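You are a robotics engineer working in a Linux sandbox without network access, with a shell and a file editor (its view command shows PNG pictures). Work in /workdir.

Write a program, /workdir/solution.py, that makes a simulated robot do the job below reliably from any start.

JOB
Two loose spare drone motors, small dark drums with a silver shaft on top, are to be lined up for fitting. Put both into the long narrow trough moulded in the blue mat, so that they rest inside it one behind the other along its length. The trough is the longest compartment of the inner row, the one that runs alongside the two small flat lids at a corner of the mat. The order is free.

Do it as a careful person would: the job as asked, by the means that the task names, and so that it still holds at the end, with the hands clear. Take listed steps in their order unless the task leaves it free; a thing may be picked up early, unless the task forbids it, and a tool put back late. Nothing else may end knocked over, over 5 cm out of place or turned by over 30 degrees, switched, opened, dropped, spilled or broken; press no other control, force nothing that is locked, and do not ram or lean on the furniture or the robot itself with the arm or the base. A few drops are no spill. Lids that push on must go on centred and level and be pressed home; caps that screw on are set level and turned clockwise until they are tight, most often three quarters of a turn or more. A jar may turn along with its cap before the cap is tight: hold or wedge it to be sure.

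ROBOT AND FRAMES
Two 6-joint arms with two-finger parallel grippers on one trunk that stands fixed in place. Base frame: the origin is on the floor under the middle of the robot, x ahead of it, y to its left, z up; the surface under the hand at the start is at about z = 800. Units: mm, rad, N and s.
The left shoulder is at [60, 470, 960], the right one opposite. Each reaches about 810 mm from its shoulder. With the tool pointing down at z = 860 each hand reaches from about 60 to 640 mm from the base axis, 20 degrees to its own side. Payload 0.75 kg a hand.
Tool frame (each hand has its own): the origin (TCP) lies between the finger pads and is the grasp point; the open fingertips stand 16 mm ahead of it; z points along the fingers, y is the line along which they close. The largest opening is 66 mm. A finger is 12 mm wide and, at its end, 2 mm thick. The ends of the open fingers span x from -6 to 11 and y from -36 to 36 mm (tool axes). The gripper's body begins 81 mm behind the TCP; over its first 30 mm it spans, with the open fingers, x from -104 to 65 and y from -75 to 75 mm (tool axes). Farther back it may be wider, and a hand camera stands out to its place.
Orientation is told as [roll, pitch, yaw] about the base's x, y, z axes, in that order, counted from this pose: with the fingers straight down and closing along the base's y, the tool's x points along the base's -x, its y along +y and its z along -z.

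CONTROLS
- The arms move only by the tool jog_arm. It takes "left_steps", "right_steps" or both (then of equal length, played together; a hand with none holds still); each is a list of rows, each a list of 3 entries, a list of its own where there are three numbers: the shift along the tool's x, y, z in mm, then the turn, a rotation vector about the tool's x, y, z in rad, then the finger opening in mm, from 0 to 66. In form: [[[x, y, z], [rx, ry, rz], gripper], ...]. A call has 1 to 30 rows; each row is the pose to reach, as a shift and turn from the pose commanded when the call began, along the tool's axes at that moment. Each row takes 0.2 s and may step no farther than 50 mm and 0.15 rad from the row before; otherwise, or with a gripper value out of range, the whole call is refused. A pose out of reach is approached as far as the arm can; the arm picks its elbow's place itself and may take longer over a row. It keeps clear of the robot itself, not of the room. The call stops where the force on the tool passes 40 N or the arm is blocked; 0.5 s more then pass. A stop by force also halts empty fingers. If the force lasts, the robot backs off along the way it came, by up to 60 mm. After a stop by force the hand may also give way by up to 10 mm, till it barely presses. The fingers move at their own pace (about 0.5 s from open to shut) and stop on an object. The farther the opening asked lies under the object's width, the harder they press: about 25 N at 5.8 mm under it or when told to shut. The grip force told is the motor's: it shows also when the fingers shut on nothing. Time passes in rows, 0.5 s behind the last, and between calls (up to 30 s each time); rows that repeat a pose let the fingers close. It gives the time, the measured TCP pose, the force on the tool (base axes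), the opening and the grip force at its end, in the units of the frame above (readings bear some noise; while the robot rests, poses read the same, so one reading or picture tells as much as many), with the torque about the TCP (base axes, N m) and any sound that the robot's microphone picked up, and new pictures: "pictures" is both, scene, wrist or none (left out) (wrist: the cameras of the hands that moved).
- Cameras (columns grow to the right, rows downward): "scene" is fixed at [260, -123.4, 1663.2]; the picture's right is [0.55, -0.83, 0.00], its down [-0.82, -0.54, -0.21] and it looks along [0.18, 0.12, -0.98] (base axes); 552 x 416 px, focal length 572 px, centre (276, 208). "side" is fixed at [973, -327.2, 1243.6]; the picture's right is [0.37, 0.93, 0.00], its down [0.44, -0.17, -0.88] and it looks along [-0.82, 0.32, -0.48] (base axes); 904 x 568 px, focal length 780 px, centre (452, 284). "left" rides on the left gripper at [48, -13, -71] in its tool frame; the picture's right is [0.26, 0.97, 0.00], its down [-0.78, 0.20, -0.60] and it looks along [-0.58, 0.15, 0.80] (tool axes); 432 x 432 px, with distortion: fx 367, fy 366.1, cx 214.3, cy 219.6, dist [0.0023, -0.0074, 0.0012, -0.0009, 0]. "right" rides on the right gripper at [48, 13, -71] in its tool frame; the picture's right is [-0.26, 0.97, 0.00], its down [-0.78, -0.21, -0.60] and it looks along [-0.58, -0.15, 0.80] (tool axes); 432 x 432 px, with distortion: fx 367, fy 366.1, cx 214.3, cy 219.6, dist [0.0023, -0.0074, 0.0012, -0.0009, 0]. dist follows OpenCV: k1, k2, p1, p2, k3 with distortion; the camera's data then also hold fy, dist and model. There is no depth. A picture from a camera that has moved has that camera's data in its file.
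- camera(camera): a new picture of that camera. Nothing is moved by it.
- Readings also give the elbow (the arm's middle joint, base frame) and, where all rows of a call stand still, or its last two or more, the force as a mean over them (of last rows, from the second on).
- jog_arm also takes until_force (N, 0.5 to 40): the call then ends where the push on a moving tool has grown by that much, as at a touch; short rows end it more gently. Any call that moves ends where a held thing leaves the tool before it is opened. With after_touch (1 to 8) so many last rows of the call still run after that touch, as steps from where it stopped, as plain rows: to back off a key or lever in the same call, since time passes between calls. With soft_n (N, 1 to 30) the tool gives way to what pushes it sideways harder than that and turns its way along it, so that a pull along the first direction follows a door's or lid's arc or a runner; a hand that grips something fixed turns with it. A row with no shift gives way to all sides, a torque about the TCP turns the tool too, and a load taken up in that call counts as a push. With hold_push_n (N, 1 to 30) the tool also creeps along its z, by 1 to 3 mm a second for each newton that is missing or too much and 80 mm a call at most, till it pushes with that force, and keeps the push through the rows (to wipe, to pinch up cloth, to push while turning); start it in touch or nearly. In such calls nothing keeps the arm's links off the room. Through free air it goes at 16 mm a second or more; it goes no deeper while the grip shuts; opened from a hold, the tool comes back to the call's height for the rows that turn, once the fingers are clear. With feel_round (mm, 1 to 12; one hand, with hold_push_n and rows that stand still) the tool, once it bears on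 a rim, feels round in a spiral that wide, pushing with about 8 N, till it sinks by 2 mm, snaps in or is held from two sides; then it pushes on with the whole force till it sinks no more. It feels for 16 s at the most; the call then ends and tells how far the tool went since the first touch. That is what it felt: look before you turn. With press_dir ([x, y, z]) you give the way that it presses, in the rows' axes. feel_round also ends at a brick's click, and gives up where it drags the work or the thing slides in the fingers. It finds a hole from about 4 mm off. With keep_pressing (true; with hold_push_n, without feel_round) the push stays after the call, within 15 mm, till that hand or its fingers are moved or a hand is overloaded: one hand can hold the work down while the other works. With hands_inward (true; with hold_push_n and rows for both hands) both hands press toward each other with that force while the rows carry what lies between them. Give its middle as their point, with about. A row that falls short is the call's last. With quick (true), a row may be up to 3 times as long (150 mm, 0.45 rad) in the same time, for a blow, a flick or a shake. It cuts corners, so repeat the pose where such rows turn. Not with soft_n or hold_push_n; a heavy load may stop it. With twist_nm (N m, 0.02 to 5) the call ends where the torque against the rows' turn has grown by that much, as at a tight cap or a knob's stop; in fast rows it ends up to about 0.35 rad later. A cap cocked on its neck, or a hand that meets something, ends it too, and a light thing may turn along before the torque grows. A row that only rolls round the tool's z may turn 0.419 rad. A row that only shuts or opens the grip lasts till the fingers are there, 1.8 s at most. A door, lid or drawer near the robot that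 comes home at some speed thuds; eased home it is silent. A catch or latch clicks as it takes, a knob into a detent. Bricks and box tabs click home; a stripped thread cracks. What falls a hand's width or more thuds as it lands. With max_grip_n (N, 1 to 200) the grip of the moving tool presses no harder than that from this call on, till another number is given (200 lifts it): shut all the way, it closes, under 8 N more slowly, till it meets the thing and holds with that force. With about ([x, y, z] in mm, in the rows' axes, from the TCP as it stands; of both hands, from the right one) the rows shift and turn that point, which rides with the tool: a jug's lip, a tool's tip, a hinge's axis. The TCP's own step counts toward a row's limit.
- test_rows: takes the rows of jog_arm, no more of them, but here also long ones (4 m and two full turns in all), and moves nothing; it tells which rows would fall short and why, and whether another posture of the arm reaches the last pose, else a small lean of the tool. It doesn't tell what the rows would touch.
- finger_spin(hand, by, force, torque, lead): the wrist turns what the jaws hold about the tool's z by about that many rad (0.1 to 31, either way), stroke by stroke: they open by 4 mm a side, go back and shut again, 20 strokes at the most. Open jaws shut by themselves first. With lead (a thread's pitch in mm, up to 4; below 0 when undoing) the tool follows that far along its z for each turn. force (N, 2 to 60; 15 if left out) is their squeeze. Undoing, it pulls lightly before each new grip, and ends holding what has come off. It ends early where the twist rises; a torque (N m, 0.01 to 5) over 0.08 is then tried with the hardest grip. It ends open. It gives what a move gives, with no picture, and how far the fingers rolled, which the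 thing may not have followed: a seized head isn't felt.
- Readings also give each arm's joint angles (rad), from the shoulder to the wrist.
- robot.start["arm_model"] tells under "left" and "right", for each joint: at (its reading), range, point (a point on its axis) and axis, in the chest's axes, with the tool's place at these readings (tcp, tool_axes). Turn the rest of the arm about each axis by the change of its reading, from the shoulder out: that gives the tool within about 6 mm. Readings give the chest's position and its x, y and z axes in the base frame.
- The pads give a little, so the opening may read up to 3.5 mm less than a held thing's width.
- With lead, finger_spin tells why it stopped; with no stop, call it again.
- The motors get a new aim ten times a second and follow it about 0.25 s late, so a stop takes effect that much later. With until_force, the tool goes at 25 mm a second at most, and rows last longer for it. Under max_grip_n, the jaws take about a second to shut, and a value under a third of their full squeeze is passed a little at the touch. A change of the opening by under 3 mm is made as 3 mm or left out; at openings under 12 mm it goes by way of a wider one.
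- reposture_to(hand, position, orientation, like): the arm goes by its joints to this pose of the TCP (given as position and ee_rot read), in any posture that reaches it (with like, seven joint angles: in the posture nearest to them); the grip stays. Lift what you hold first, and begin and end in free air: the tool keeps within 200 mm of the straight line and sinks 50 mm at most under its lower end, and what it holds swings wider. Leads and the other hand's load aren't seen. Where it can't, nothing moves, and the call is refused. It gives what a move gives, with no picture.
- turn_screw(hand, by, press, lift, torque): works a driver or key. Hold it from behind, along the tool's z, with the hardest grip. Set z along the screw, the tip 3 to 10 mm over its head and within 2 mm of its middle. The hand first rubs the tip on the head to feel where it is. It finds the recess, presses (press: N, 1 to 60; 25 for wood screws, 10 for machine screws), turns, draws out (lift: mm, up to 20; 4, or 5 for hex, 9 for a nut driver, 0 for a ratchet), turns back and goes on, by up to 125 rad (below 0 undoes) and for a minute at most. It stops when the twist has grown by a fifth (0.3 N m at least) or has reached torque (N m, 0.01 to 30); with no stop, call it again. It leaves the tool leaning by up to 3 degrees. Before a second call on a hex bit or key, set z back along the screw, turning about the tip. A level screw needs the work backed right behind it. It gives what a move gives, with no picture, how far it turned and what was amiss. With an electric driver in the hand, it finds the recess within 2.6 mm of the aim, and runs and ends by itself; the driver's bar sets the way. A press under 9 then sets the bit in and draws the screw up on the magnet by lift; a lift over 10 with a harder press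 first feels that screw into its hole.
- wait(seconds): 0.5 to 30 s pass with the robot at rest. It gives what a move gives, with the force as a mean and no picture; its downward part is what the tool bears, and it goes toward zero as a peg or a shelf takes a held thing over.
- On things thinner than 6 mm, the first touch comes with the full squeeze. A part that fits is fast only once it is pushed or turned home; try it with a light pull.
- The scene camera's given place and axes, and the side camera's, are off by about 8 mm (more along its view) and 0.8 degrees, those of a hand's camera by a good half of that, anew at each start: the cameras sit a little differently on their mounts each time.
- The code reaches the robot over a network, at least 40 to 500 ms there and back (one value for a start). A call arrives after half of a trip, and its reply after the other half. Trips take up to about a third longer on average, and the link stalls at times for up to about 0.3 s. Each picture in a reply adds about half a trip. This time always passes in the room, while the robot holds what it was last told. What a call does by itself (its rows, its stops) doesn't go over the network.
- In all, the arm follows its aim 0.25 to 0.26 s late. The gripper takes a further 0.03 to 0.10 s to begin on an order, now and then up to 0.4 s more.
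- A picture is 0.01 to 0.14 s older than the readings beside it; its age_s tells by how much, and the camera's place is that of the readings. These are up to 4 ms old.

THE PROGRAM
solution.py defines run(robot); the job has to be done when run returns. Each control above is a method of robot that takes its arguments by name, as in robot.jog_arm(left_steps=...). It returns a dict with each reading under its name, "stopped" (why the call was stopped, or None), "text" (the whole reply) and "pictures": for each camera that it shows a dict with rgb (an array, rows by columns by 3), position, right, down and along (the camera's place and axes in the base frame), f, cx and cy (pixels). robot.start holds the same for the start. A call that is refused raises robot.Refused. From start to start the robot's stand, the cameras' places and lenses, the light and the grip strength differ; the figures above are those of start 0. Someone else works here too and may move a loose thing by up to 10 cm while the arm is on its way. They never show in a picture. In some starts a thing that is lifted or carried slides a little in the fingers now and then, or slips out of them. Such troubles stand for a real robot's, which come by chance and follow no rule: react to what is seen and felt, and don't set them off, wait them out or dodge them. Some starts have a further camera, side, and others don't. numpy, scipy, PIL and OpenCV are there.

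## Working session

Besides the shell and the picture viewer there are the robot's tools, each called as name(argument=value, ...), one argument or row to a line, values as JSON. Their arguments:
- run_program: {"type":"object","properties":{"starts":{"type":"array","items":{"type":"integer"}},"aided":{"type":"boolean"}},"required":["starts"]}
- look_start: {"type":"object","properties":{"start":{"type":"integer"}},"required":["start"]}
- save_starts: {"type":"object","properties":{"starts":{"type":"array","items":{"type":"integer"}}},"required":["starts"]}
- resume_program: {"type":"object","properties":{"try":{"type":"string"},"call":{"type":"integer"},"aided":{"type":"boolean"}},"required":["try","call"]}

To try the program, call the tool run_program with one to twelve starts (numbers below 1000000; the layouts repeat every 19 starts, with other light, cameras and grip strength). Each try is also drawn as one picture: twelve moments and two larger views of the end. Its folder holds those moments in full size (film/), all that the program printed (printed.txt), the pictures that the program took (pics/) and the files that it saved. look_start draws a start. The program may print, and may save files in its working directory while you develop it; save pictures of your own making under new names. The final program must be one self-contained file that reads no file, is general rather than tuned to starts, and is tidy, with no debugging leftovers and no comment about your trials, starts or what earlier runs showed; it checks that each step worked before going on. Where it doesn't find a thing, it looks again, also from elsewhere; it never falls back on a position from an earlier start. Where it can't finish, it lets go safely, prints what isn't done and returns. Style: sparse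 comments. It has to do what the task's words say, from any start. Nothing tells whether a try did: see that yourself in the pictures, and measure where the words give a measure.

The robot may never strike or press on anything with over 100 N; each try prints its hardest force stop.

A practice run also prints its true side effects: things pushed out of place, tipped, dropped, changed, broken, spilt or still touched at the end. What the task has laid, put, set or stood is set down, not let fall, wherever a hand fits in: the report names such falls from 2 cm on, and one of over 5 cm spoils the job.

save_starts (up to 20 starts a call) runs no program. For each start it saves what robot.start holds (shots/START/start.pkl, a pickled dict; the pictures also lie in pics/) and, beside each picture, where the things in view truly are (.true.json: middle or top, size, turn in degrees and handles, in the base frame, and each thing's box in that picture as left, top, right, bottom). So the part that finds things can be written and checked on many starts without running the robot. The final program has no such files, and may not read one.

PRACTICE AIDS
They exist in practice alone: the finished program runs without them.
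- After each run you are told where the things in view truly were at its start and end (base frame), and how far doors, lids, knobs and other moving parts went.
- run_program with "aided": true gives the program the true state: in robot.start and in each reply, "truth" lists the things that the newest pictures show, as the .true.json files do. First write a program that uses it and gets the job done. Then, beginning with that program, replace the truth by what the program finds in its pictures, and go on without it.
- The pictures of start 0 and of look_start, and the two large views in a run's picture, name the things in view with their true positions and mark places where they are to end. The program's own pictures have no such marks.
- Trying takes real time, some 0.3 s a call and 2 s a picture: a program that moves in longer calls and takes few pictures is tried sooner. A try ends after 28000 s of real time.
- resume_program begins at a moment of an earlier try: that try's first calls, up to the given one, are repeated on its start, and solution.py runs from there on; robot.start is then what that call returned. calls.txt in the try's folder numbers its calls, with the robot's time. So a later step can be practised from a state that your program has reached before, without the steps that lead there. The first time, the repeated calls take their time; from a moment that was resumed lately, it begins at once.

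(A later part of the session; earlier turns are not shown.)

View /tmp/show.png

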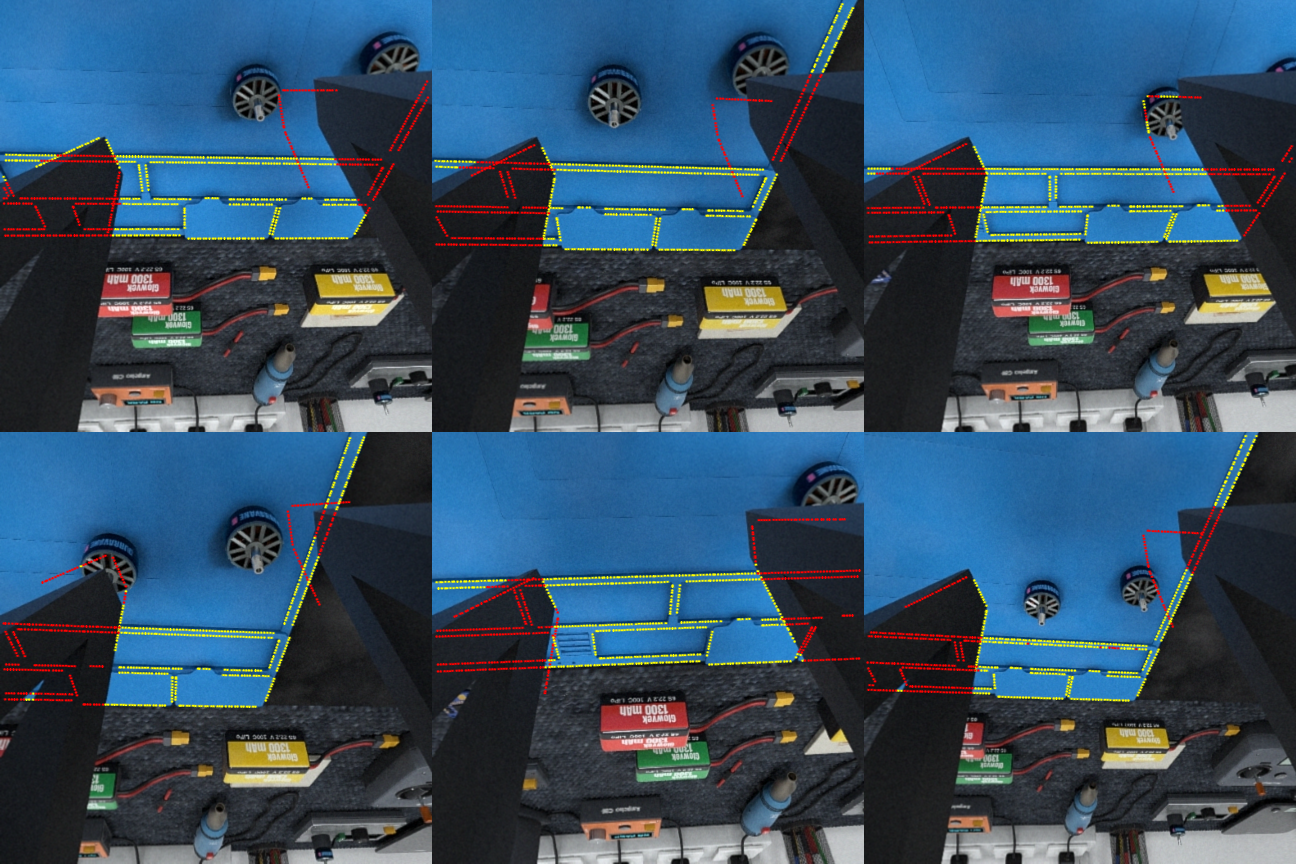

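```bash
cd /workdir; ls; ls dev runs; cat dev/build.sh; wc -l dev/p*.py; cat dev/p2_arm.py
```

```text
ba.pkl
dev
lay.py
m0.png
m1.png
ortho_scene.png
ortho_side.png
pics
runs
shots
solution.py
start0
dev:
ba.py
base.py
build.sh
core.py
dbg.py
ed.py
fr.py
kin.py
mont.py
ortho.py
p1_vision.py
p2_arm.py
p3_task.py
p8_outer.py
p8_stress.py
p9_debug.py
show.py
summ.py
t1.py
t10.py
t11.py
t12.py
t13.py
t14.py
t15.py
t16.py
t17.py
t18.py
t19.py
t2.py
t20.py
t21.py
t22.py
t23.py
t3.py
t4.py
t5.py
t6.py
t7.py
t8.py
t9.py
vis.py
x1.py
x2.py
x3.py

runs:
002_start0
003_start0
003_start1
003_start2
004_start0
004_start1
005_start0
005_start3
006_start3
007_start0
007_start1
007_start2
007_start3
007_start4
007_start5
008_start0
008_start1
008_start2
008_start4
009_start0
009_start1
009_start2
009_start3
009_start4
009_start5
010_start10
010_start11
010_start12
010_start5
010_start6
010_start7
010_start8
010_start9
011_start13
011_start14
011_start15
011_start16
011_start17
011_start18
012_start10
012_start15
012_start16
012_start19
012_start20
012_start21
012_start22
012_start23
012_start24
012_start25
cd /workdir; cat dev/p1_vision.py dev/p2_arm.py dev/p3_task.py > dev/core.py; cp dev/core.py solution.py
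[ -f dev/p8_$1.py ] && cat dev/p8_$1.py >> solution.py
[ "$1" = final ] || cat dev/p9_debug.py >> solution.py
python3 -c "import ast;ast.parse(open('solution.py').read())"
  332 dev/p1_vision.py
  219 dev/p2_arm.py
  387 dev/p3_task.py
   15 dev/p8_outer.py
   19 dev/p8_stress.py
   40 dev/p9_debug.py
 1012 total


class Trouble(Exception):
    """A step didn't work out."""


def attitude(heading, lean):
    """Fingers down, leaning out toward the heading, closing level and square to it."""
    return rot([0, 0, heading]) @ rot([0, -lean, 0]) @ np.diag([-1.0, 1, -1])


def blend(start, end, part):
    turn = rot(part * rotvec(end[:3, :3] @ start[:3, :3].T))
    return frame(turn @ start[:3, :3], start[:3, 3] + part * (end[:3, 3] - start[:3, 3]))


def steps_between(start, end, pace, turn):
    way = inv(start) @ end
    return int(np.ceil(max(norm(way[:3, 3]) / pace, norm(rotvec(way[:3, :3])) / turn, 1)))


def shifted(pose, shift):
    return frame(place=shift) @ pose


def backed(pose, distance):
    return pose @ frame(place=(0, 0, -distance))


class Arm:
    """Moves one arm in the frame of its readings. Each joint's command leads it by its sag and friction."""

    FRICTION = np.array([4, 22, 5, 2, 4, 2]) / 1000

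    def __init__(self, robot, side):
        self.robot, self.side = robot, side
        self.reply = start = robot.start
        model = start["arm_model"][side]
        chest = frame(np.array(start["chest axes"], float).T, start["chest position"])
        axes = np.array(model["axis"], float) @ chest[:3, :3].T
        self.used = norm(axes, axis=1) > 0.5
        self.axes = axes[self.used] / norm(axes[self.used], axis=1, keepdims=True)
        self.pivots = apply(chest, model["point"])[self.used]
        self.rest = np.array(model["at"])[self.used]
        self.rest_tool = chest @ frame(Rotation.from_matrix(np.transpose(model["tool_axes"])).as_matrix(), model["tcp"])
        self.shoulder = self.pivots[1]
        self.span = norm(self.pivots[2] - self.pivots[1]) + norm(self.pivots[4] - self.pivots[2])
        self.hand_length = norm(self.rest_tool[:3, 3] - self.pivots[4])
        self.sag = np.array([0, -13, 3, 0, -5, 0]) / 1000
        self.opening = min(self.read("finger_gap"), 66)
        self.aim = self.pose()

    def read(self, name):
        return self.reply[f"{self.side}_{name}"]

    def pose(self):
        turn = Rotation.from_euler("xyz", self.read("ee_rot")).as_matrix()
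        return frame(turn @ attitude(0, 0), self.read("position"))

    def forward(self, angles):
        chain, pivots, axes = np.eye(4), [], []
        for pivot, axis, angle in zip(self.pivots, self.axes, angles - self.rest):
            pivots.append(apply(chain, pivot))
            axes.append(chain[:3, :3] @ axis)
            chain = chain @ nudge(np.eye(4), pivot, np.r_[axis * angle, 0, 0, 0])
        tool = chain @ self.rest_tool
        return tool, np.hstack([np.cross(axes, tool[:3, 3] - pivots), axes]).T

    def inverse(self, goal, angles=None):
        angles = np.array(self.read("joint angles"))[self.used] if angles is None else angles
        for _ in range(40):
            tool, jacobian = self.forward(angles)
            miss = np.r_[goal[:3, 3] - tool[:3, 3], rotvec(goal[:3, :3] @ tool[:3, :3].T)]
            step = np.linalg.lstsq(jacobian, miss, rcond=None)[0]
            angles = angles + step / max(1, np.abs(step).max() / 0.2)
            if np.abs(step).max() < 1e-5:
                return angles
        raise Trouble("a pose is out of reach")

    def send(self, aims, look):
        path = []
        for start, end in zip([self.aim] + aims, aims):
            rows = steps_between(start, end, 45, 0.13)
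            path += [blend(start, end, (row + 1) / rows) for row in range(rows)]
        while path:
            aims, path = path[:30], path[30:]
            local = [inv(self.aim) @ aim for aim in aims]
            rows = [[pose[:3, 3].tolist(), rotvec(pose[:3, :3]).tolist(), float(self.opening)] for pose in local]
            self.reply = self.robot.jog_arm(**{f"{self.side}_steps": rows},
                                            pictures="wrist" if look and not path else "none")
            if self.reply["stopped"]:
                self.aim = self.pose()
                raise Trouble(f"the {self.side} arm was stopped: {self.reply['stopped']}")
            self.aim = aims[-1]

    def lead(self, angles, share):
        """How far the command leads these angles, cut down to a share of the friction."""
        beyond = self.inverse(self.aim, angles) - angles - self.sag
        return self.sag + np.clip(beyond, -share * self.FRICTION, share * self.FRICTION)

    def move(self, goals, pace, look=False, learn=True):
        """Goes straight from goal to goal, by about pace mm a row and easing into the last."""
        here = self.pose()
        first = angles = self.inverse(here)
        lead = self.lead(angles, 1.15)
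        aims, way = [], np.zeros(6)
        for goal in goals:
            rows = steps_between(here, goal, pace, 0.08)
            parts = np.arange(1, rows + 1) / rows
            if goal is goals[-1]:
                parts = np.r_[parts[:-1], 1 - 0.4 / rows, 1 - 0.1 / rows, 1]
            for part in parts:
                after = self.inverse(blend(here, goal, part), angles)
                way = np.where(np.abs(after - angles) > 3e-4, np.sign(after - angles), way)
                lead = np.where(way, self.sag + way * self.FRICTION, lead)
                angles = after
                aims.append(self.forward(angles + lead)[0])
            here = goal
        self.send(aims, look)
        if learn:
            reached = self.inverse(self.pose())
            self.sag += 0.5 * np.clip(angles - reached, -0.02, 0.02) * (way * (reached - first) > 0.008)

    def grip(self, opening, look=False):
        """Takes most of the push off the joints, then moves the fingers."""
        angles = self.inverse(self.pose())
        slack = self.forward(angles + self.lead(angles, 0.6))[0]
        self.send([slack], False)
        self.opening = opening
        self.send([slack] * 2, look)

    def park(self):
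        here = self.pose()
        rest = frame(attitude(0, 0), (300, np.copysign(370, self.shoulder[1]), TABLE_Z + 220))
        if norm(rest[:3, 3] - here[:3, 3]) > 20:
            rise = [backed(here, 50), shifted(backed(here, 50), (0, 0, 40))] if here[2, 3] < TABLE_Z + 100 else []
            self.move(rise + [rest], 30, learn=False)


class Hand:
    """Guides an arm in the mat's frame by what its camera shows."""

    def __init__(self, robot, side):
        self.arm = Arm(robot, side)
        self.mat = None
        self.mount = None
        # the true tool against its reading: as seen from high up, and as seen last
        self.anchor = None
        self.error = np.eye(3), np.zeros(3)
        self.picture = None
        self.fixed = False
        self.blind = 0  # how often it has failed to make out the mat
        self.tried = []  # places and headings that it avoids using again

    def tool(self, error=None):
        twist, offset = error or self.error
        read = inv(self.mat) @ self.arm.pose()
        return frame(read[:3, :3] @ twist, read[:3, 3] + offset)

    def as_read(self, tool):
        twist, offset = self.error
        return self.mat @ frame(tool[:3, :3] @ twist.T, tool[:3, 3] - offset)

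    def camera(self):
        return self.tool() @ self.mount

    def bearing(self, place):
        away = place - apply(inv(self.mat), self.arm.shoulder)
        return np.arctan2(away[1], away[0])

    def stretch(self, tool):
        """The share of its full length that the arm needs for this pose."""
        wrist = backed(self.as_read(tool), self.arm.hand_length)[:3, 3]
        return norm(wrist - self.arm.shoulder) / self.arm.span

    def gripping(self):
        return SQUEEZE + 2 < self.arm.read("finger_gap") < 2 * DRUM_R + 3

    def go(self, *tools, pace=25, look=True, learn=True):
        self.arm.move([self.as_read(tool) for tool in tools], pace, look, learn)
        if look:
            self.look()

    def look(self):
        """Corrects the tool's pose from the newest picture, if the mat can be made out in it."""
        self.picture = Picture(self.arm.reply["pictures"][self.arm.side])
        self.fixed = False
        if self.mount is None and not self.find_fingers():
            return
        tool = self.tool(self.anchor)
        sigma, least, share = (spread(0.012, 2.5), 80, 0.7) if self.anchor else (spread(0.05, 11), 220, 0.8)
        guess = tool @ self.mount
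        fit = self.picture.fit(guess, mat_model(guess[:3, 3]), tool[:3, 3], sigma)
        if fit.count >= least and fit.share > share:
            tool, read = fit.camera @ inv(self.mount), inv(self.mat) @ self.arm.pose()
            self.error = read[:3, :3].T @ tool[:3, :3], tool[:3, 3] - read[:3, 3]
            self.anchor = self.anchor or self.error
            self.fixed = True

    def find_fingers(self):
        guess = inv(self.arm.pose()) @ self.picture.told
        fit = self.picture.fit(guess, finger_model(self.arm.read("finger_gap")), (0, 0, TIP_Z), spread(0.007, 7))
        if fit.share > 0.75 and min((fit.points[:, 1] > 0).sum(), (fit.points[:, 1] < 0).sum()) >= 25:
            self.mount = fit.camera
        return self.mount is not None

    def measure(self, guess, sigma):
        """The pose of the motor's top near the guess, or None."""
        top, fit = fit_motor(self.picture, self.camera(), guess, sigma)
        width = 2 * RIM_R * self.picture.f[0] / norm(fit.camera[:3, 3])
        return top if fit.count > max(14, width / 4) and fit.share > 0.65 else None

    def find(self, foot):
        """The pose of the top of a motor that stands, or leans on a wall, near this place."""
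        return self.measure(frame(place=foot + (0, 0, DRUM_H)), spread((0.15, 0.15, 1e-3), 4))

    def motors_in_view(self):
        tops = [self.find(foot) for foot in spot_motors(self.picture, self.camera())[:3]]
        return [top for top in tops if top is not None]
```

```bash
cd /workdir; cat dev/p1_vision.py
```

```text
"""Sets two drone motors into the long trough of the blue work mat.

Every camera is placed against the mat's moulded edges, so all aiming is done in the mat's
frame: origin under its middle, x toward the trough, y toward the lids' corner, z up (mm).
"""
from collections import namedtuple

import cv2
import numpy as np
from scipy.spatial import cKDTree
from scipy.spatial.transform import Rotation

TABLE_Z = 800.0
MAT_HALF = np.array([152.5, 225.0])
FLOOR = 2.0
TROUGH_LOW, TROUGH_HIGH = np.array([70.7, 48.1]), np.array([107.8, 218.9])
TROUGH_X = (TROUGH_LOW[0] + TROUGH_HIGH[0]) / 2
BASE_R, DRUM_R, RIM_R = 13.0, 14.0, 13.2
BELL_H, DRUM_H, SHAFT_H = 13.0, 16.0, 31.0
TIP_X, TIP_Z = 6.0, 16.0  # the fingertips' lower corner, in the tool's frame

RIDGE, OUTLINE, RIM, HUE = range(4)
# axis square to the edge, place on it, height, side of the lighter face, kind, stretches
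MAT_EDGES = (
    (0, 65.9, 6.0, 1, RIDGE, ((-160, 214),)),
    (0, 70.7, 6.0, -1, RIDGE, ((52, 214), (-47, 41), (-138, -57), (-172, -147))),
    (0, 107.8, 5.9, 1, RIDGE, ((52, 80), (110, 154), (186, 214), (-47, 41), (-138, -57), (-172, -147))),
    (0, 113.6, 5.9, -1, RIDGE, ((-8, 70), (-172, -41))),
    (0, 144.8, 5.9, 1, RIDGE, ((-8, 70), (-172, -41))),
    (0, 110.8, 8.5, 1, RIDGE, ((110, 144), (185, 219))),
    (0, 103.8, 8.5, 1, RIDGE, ((91, 100), (166, 175))),
    (0, -146.2, 3.0, -1, RIDGE, ((-170, 212),)),
    (1, 218.9, 5.5, 1, RIDGE, ((74, 104),)),
    (1, 219.7, 2.5, 1, RIDGE, ((-138, 60),)),
    (1, 48.1, 5.7, -1, RIDGE, ((74, 99),)),
    (1, 43.4, 5.7, 1, RIDGE, ((74, 99),)),
    (1, -51.2, 5.9, -1, RIDGE, ((74, 105),)),
    (1, -54.9, 5.9, 1, RIDGE, ((74, 105),)),
    (1, -141.4, 5.9, -1, RIDGE, ((74, 105),)),
    (1, -145.1, 5.9, 1, RIDGE, ((74, 105),)),
    (1, -175.5, 6.0, -1, RIDGE, ((-138, 58), (74, 105), (117, 142))),
    (1, -180.9, 6.0, 1, RIDGE, ((-138, 65),)),
    (1, 150.4, 8.5, 1, RIDGE, ((115, 150),)),
    (1, 147.7, 8.5, -1, RIDGE, ((115, 150),)),
    (1, 74.7, 8.5, 1, RIDGE, ((116, 143),)),
    (1, -11.0, 5.9, -1, RIDGE, ((117, 142),)),
    (1, -39.1, 5.9, 1, RIDGE, ((117, 142),)),
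    (0, 152.5, 6.6, -1, OUTLINE, ((-215, 70),)),
    (0, 153.5, 9.6, -1, OUTLINE, ((78, 144), (154, 219))),
    (0, -152.5, 3.2, 1, OUTLINE, ((-170, 215),)),
    (1, 225.0, 3.5, -1, OUTLINE, ((-143, 60),)),
    (1, 225.0, 6.1, -1, OUTLINE, ((70, 108),)),
    (1, 224.8, 7.3, -1, OUTLINE, ((116, 150),)),
    (1, -225.0, 7.1, 1, OUTLINE, ((-143, 143),)),
)

Fit = namedtuple("Fit", "camera count share points")
norm = np.linalg.norm
inv = np.linalg.inv


def rot(vector):
    return Rotation.from_rotvec(vector).as_matrix()


def rotvec(matrix):
    return Rotation.from_matrix(matrix).as_rotvec()


def frame(axes=np.eye(3), place=(0, 0, 0)):
    pose = np.eye(4)
    pose[:3, :3], pose[:3, 3] = axes, place
    return pose


def apply(pose, points):
    return np.asarray(points) @ pose[:3, :3].T + pose[:3, 3]


def nudge(pose, pivot, change):
    """Turns a pose about the pivot by change[:3] and shifts it by change[3:]."""
    turn = rot(change[:3])
    return frame(turn, pivot - turn @ pivot + change[3:]) @ pose


def spread(turn, shift):
    return np.r_[np.broadcast_to(turn, 3), np.broadcast_to(shift, 3)].astype(float)


# An edge model has a row for each point: place, tangent, way to the lighter side, kind.

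def segment(start, end, light, kind, pitch=1.0):
    start, end = np.array(start, float), np.array(end, float)
    length = norm(end - start)
    rest = np.r_[(end - start) / length, light, kind]
    return np.array([np.r_[p, rest] for p in np.linspace(start, end, int(length / pitch) + 1)])


MAT_POINTS = np.vstack([
    segment(*[((at, t, z), (t, at, z))[axis] for t in stretch], np.eye(3)[axis] * side, kind)
    for axis, at, z, side, kind, stretches in MAT_EDGES for stretch in stretches])


def mat_model(eye):
    model = MAT_POINTS.copy()
    faces_eye = ((eye - model[:, :3]) * model[:, 6:9]).sum(1) < 0
    model[faces_eye & (model[:, 9] == OUTLINE), 2] = 0.3
    return model


def finger_model(gap):
    parts = []
    for side in (-1, 1):
        y = side * gap / 2
        parts += [
            segment((-2.5, y, TIP_Z), (6, y, TIP_Z), (0, -side, 1), OUTLINE, 0.4),
            segment((-3.3, y, TIP_Z - 1.5), (-9.4, y + 1.6 * side, TIP_Z - 20), (-1, -side, 0), OUTLINE, 0.4),
            segment((7.5, y + 1.1 * side, TIP_Z - 1.5), (11.2, y + 9.2 * side, TIP_Z - 20), (1, side, 0), OUTLINE, 0.4)]
    return np.vstack(parts)


def motor_model(eye):
    """The drum's visible rims, with the origin in the middle of its top."""
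    rows = []
    for angle in np.linspace(0, 2 * np.pi, 120, endpoint=False):
        out = np.array([np.cos(angle), np.sin(angle), 0])
        along = np.array([-out[1], out[0], 0])
        if out @ eye > DRUM_R + 0.15 * eye[2]:
            rows.append(np.r_[out * RIM_R - (0, 0, 1.7), along, -out, RIM])
        elif out @ eye < DRUM_R:
            rows.append(np.r_[out * RIM_R, along, out, HUE])
    return np.array(rows)


def sample(image, pixels):
    pixels = np.asarray(pixels, np.float32)
    grid = pixels.reshape(-1, pixels.shape[-2], 2)
    return cv2.remap(image, grid, None, cv2.INTER_LINEAR, borderValue=0).reshape(pixels.shape[:-1])


class Picture:
    def __init__(self, data):
        self.f = np.array([data["f"], data.get("fy", data["f"])], float)
        self.centre = np.array([data["cx"], data["cy"]], float)
        axes = np.array([data["right"], data["down"], data["along"]], float).T
        self.told = frame(Rotation.from_matrix(axes).as_matrix(), data["position"])
        self.rgb = np.ascontiguousarray(data["rgb"][..., :3])
        self.size = np.array(self.rgb.shape[1::-1])
        if data.get("dist") is not None:
            lens = np.array([[self.f[0], 0, self.centre[0]], [0, self.f[1], self.centre[1]], [0, 0, 1]])
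            maps = cv2.initUndistortRectifyMap(lens, np.asarray(data["dist"], float), None, lens,
                                               self.rgb.shape[1::-1], cv2.CV_32FC1)
            self.rgb = cv2.remap(self.rgb, *maps, cv2.INTER_LINEAR, borderMode=cv2.BORDER_REPLICATE)
        red, green, blue = cv2.split(cv2.GaussianBlur(self.rgb.astype(np.float32), (0, 0), 0.8))
        tint = blue - red
        bluish = (tint > 30) & (tint > 0.3 * blue) & (green > 0.45 * blue)
        level = float(np.percentile(tint[bluish], 60)) if bluish.any() else 100.0
        self.blue = (bluish & (tint > 0.45 * level)).astype(np.float32)
        self.grey = ((tint < 0.3 * blue + 4) & (tint < 0.45 * level)).astype(np.float32)
        self.channels = (np.log(green + blue + 20), tint / (2 * level), np.log(red + 30) / 3, tint / (blue + red + 20))
        self.distances = {}

    def project(self, camera, points):
        local = (points - camera[:3, 3]) @ camera[:3, :3]
        return local[..., :2] / np.maximum(local[..., 2:], 1e-3) * self.f + self.centre

    def inside(self, pixels, margin=0):
        return ((pixels > margin) & (pixels < self.size - 1 - margin)).all(-1)

    def in_view(self, camera, model, spacing, margin):
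        """Evenly spaced model points with their pixels, normals in the picture and kinds."""
        points = model[:, :3]
        pixels = self.project(camera, points)
        along = self.project(camera, points + model[:, 3:6]) - pixels
        normals = along[:, ::-1] * (1, -1) / (norm(along, axis=1, keepdims=True) + 1e-9)
        normals *= np.sign(((self.project(camera, points + model[:, 6:9]) - pixels) * normals).sum(1))[:, None]
        steps = np.minimum(norm(np.diff(pixels, axis=0, prepend=0), axis=1) / spacing, 1)
        keep = (np.diff(np.floor(np.cumsum(steps)), prepend=-1) > 0) & self.inside(pixels, margin)
        keep &= (points - camera[:3, 3]) @ camera[:3, 2] > 10
        return points[keep], pixels[keep], normals[keep], model[keep, 9].astype(int)

    def jacobian(self, camera, points, pivot):
        pixels = self.project(camera, points)
        return np.stack([(self.project(nudge(camera, pivot, step), points) - pixels) / step.max()
                         for step in np.diag(spread(1e-4, 1e-2))], -1)

    def edge_distances(self, kind):
        """Distance to the nearest edge of this kind, for each of 16 directions."""
        if kind not in self.distances:
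            gx, gy = (cv2.Sobel(self.channels[kind], -1, *order) / 8 for order in ((1, 0), (0, 1)))
            strength = np.hypot(gx, gy)
            allowed, least = np.ones(strength.shape, bool), 0.025
            if kind == RIDGE:
                allowed = cv2.erode(self.blue, np.ones((5, 5))) > 0
                least = max(0.006, 3 * np.median(strength[allowed])) if allowed.any() else 1
            edges = cv2.Canny((gx * 1e4).astype(np.int16), (gy * 1e4).astype(np.int16),
                              least * 0.7e4, least * 1.2e4, L2gradient=True) > 0
            self.distances[kind] = np.minimum(100, [cv2.distanceTransform(
                (~(edges & allowed & (gx * np.cos(a) + gy * np.sin(a) > 0.92 * strength))).astype(np.uint8),
                cv2.DIST_L2, 3) for a in np.arange(16) * np.pi / 8])
        return self.distances[kind]

    def search(self, camera, model, pivot, sigma):
        """Annealed random search for changes of the camera that lay the model on edges."""
        random = np.random.default_rng(0)
        points, pixels, normals, kinds = self.in_view(camera, model, 6, -40)
        if len(points) < 6:
            return []
        few = random.permutation(len(points))[:260]
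        points, pixels, normals, kinds = points[few], pixels[few], normals[few], kinds[few]
        used, slot = np.unique(kinds, return_inverse=True)
        maps = np.concatenate([self.edge_distances(kind) for kind in used])
        layer = np.rint(np.arctan2(normals[:, 1], normals[:, 0]) * 8 / np.pi).astype(int) % 16 + 16 * slot
        jacobian = self.jacobian(camera, points, pivot) * sigma
        across = np.einsum("pi,pij->pj", normals, jacobian)
        gains, modes = np.linalg.eigh(across.T @ across / len(points))
        gains = np.sqrt(np.abs(gains) + 1e-9)
        trials = random.standard_normal((4000, 6))
        for slack in (8, 6, 4.5, 3.3, 2.5, 2, 1.5):
            moved = pixels + (trials @ jacobian.reshape(-1, 6).T).reshape(len(trials), -1, 2)
            column, row = np.moveaxis(np.clip(np.rint(moved), 0, self.size - 1).astype(int), -1, 0)
            scores = (self.inside(moved) / (1 + (maps[layer, row, column] / slack) ** 2)).mean(1)
            ranked = trials[np.argsort(0.004 * (trials ** 2).sum(1) - scores)[:700]]
            best = []
            while len(ranked) and len(best) < 40:
                best.append(ranked[0])
                ranked = ranked[norm((ranked - ranked[0]) @ modes * gains, axis=1) > 0.6 * slack]
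            trials = np.repeat(best, 50, axis=0)
            jitter = random.standard_normal(trials.shape) * np.minimum(0.5, 0.35 * slack / gains)
            trials = np.vstack([best, trials + jitter @ modes.T])
        return [trial * sigma for trial in best[:5]]

    def match(self, camera, model, reach):
        """Looks for each model point's edge along its normal."""
        points, pixels, normals, kinds = self.in_view(camera, model, 3, 3)
        offsets = np.arange(-reach - 3, reach + 3.1, 0.5)
        line = pixels[:, None] + offsets[:, None] * normals[:, None]
        if not len(points):
            return points, pixels, normals, kinds > 0, kinds > 0
        values = np.choose(kinds[:, None], [sample(channel, line) for channel in self.channels])
        blue, inside = sample(self.blue, line) > 0.5, self.inside(line)
        high, low = blue[:, 12:], blue[:, :-12]
        valid = np.choose(kinds[:, None], [high & low, high & ~low, ~high, high & ~low]) & inside[:, 12:] & inside[:, :-12]
        slope, offsets = (values[:, 8:-4] - values[:, 4:-8]) / 2, offsets[7:-7]
        before, here, after = slope[:, :-2], slope[:, 1:-1], slope[:, 2:]
        peaks = here * ((here >= before) & (here >= after) & valid[:, 1:-1])
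        at = np.arange(len(points)), (peaks * (1 - 0.4 * (offsets / reach) ** 2)).argmax(1)
        curve = np.minimum(before[at] - 2 * here[at] + after[at], -1e-6)
        offset = offsets[at[1]] + np.clip((before[at] - after[at]) / curve / 4, -0.5, 0.5)
        found = peaks[at] > np.where(kinds == RIDGE, 0.006, 0.02)
        shown = (kinds == RIM) | blue[:, -1] & (blue[:, 0] | (kinds != RIDGE))
        return points, pixels + offset[:, None] * normals, normals, found, shown

    def refine(self, camera, model, pivot, sigma, change):
        for reach in (5, 3, 2.5, 2):
            points, targets, normals, found, shown = self.match(nudge(camera, pivot, change), model, reach)
            for _ in range(3):
                trial = nudge(camera, pivot, change)
                misses = ((targets - self.project(trial, points)) * normals).sum(1)
                rows = np.einsum("pi,pij->pj", normals, self.jacobian(trial, points, pivot + change[3:]))
                weights = 0.25 * found / (1 + (3 * misses / reach) ** 2)
                change = change + np.linalg.solve(rows.T * weights @ rows + np.diag(sigma ** -2),
                                                  rows.T @ (weights * misses) - change / sigma ** 2)
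        good = found & (np.abs(misses) < 1.2)
        result = Fit(nudge(camera, pivot, change), int(good.sum()),
                     good.sum() / max(1, (shown | good).sum()), points[good])
        return result.count * np.sqrt(result.share) - 0.7 * ((change / sigma) ** 2).sum(), result

    def fit(self, camera, model, pivot, sigma):
        """The camera's pose in the model's frame, from a guess that is good to about sigma."""
        pivot = np.asarray(pivot, float)
        starts = [np.zeros(6)] + self.search(camera, model, pivot, sigma)
        return max((self.refine(camera, model, pivot, sigma, start) for start in starts), key=lambda r: r[0])[1]


def find_mat(picture):
    """The mat's pose in the base frame and the camera's pose in the mat's, or None."""
    cell, cells = 5.0, 300
    ticks = (np.arange(cells) - cells // 2) * cell
    grid = np.stack([*np.meshgrid(ticks, ticks, indexing="ij"), np.full((cells, cells), 4.0)], -1)
    votes = 1.3 * picture.blue - 0.3
    box = tuple(int(n) | 1 for n in 2 * MAT_HALF[::-1] / cell)
    best = -np.inf, None
    for yaw in np.radians(np.arange(-90, 90, 2)):
        plan = frame(rot([0, 0, yaw]), (450, 0, TABLE_Z))
        cover = cv2.blur(sample(votes, picture.project(picture.told, apply(plan, grid))), box)
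        peak = np.unravel_index(cover.argmax(), cover.shape)
        if cover[peak] > best[0]:
            best = cover[peak], plan @ frame(place=(*grid[peak][:2], 0))
    fits = []
    for mat in (best[1], best[1] @ frame(rot([0, 0, np.pi]))):
        camera = inv(mat) @ picture.told
        fits.append((mat, picture.fit(camera, mat_model(camera[:3, 3]), (0, 0, 0), spread(0.02, (6, 6, 12)))))
    (_, worse), (mat, fit) = sorted(fits, key=lambda pair: pair[1].count)
    if fit.count < 150 or fit.share < 0.5 or fit.count < 1.15 * worse.count:
        return None
    seen = picture.told @ inv(fit.camera)
    mat = frame(rot([0, 0, np.arctan2(seen[1, 0], seen[0, 0])]), (*seen[:2, 3], TABLE_Z))
    return mat, fit.camera


def fit_motor(picture, camera, guess, sigma):
    """Refines the pose of a motor's top; the camera and the result share one frame."""
    local = inv(guess) @ camera
    fit = picture.fit(local, motor_model(local[:3, 3]), (0, 0, 0), sigma)
    return camera @ inv(fit.camera), fit


def spot_motors(picture, camera):
    """Feet of standing motors, best first: grey discs with a light hub and rim round dark spoked gaps."""
    reach = MAT_HALF + 25
    grid = np.stack(np.meshgrid(*[np.arange(-r, r) for r in reach], [FLOOR + DRUM_H], indexing="ij"), -1)[:, :, 0]
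    pixels = picture.project(camera, grid)
    radius = np.hypot(*np.mgrid[-21:22, -21:22])

    def mean(image, inner, outer):
        kernel = ((radius >= inner) & (radius <= outer)).astype(np.float32)
        return cv2.filter2D(image, -1, kernel / kernel.sum())

    grey, blue, red = (sample(image, pixels) for image in (picture.grey, picture.blue, 3 * picture.channels[RIM]))
    disc, ring, gaps = mean(grey, 0, 12), mean(blue, 16, 21), mean(red, 6, 10.5)
    hub, rim = mean(red, 0, 4.5) - gaps, mean(red, 12, 13.5) - gaps
    grain = mean(np.abs(red - cv2.GaussianBlur(red, (0, 0), 2)), 5, 10)
    likeness = ring + np.minimum(hub, 0.3) + 3 * np.minimum(grain, 0.2)
    roundness = (disc + 0.5 * ring) * (disc > 0.75) * (ring > 0.35) * (np.abs(grid[..., :2]) < MAT_HALF).all(-1)
    found = []
    while roundness.max() > 0:
        peak = np.unravel_index(roundness.argmax(), roundness.shape)
        if likeness[peak] > 1.05 and rim[peak] > -0.55:
            found.append((likeness[peak], grid[peak] - (0, 0, DRUM_H)))
        roundness[norm(grid - grid[peak], axis=-1) < 22] = 0
    return [foot for _, foot in sorted(found, key=lambda pair: -pair[0])]
```

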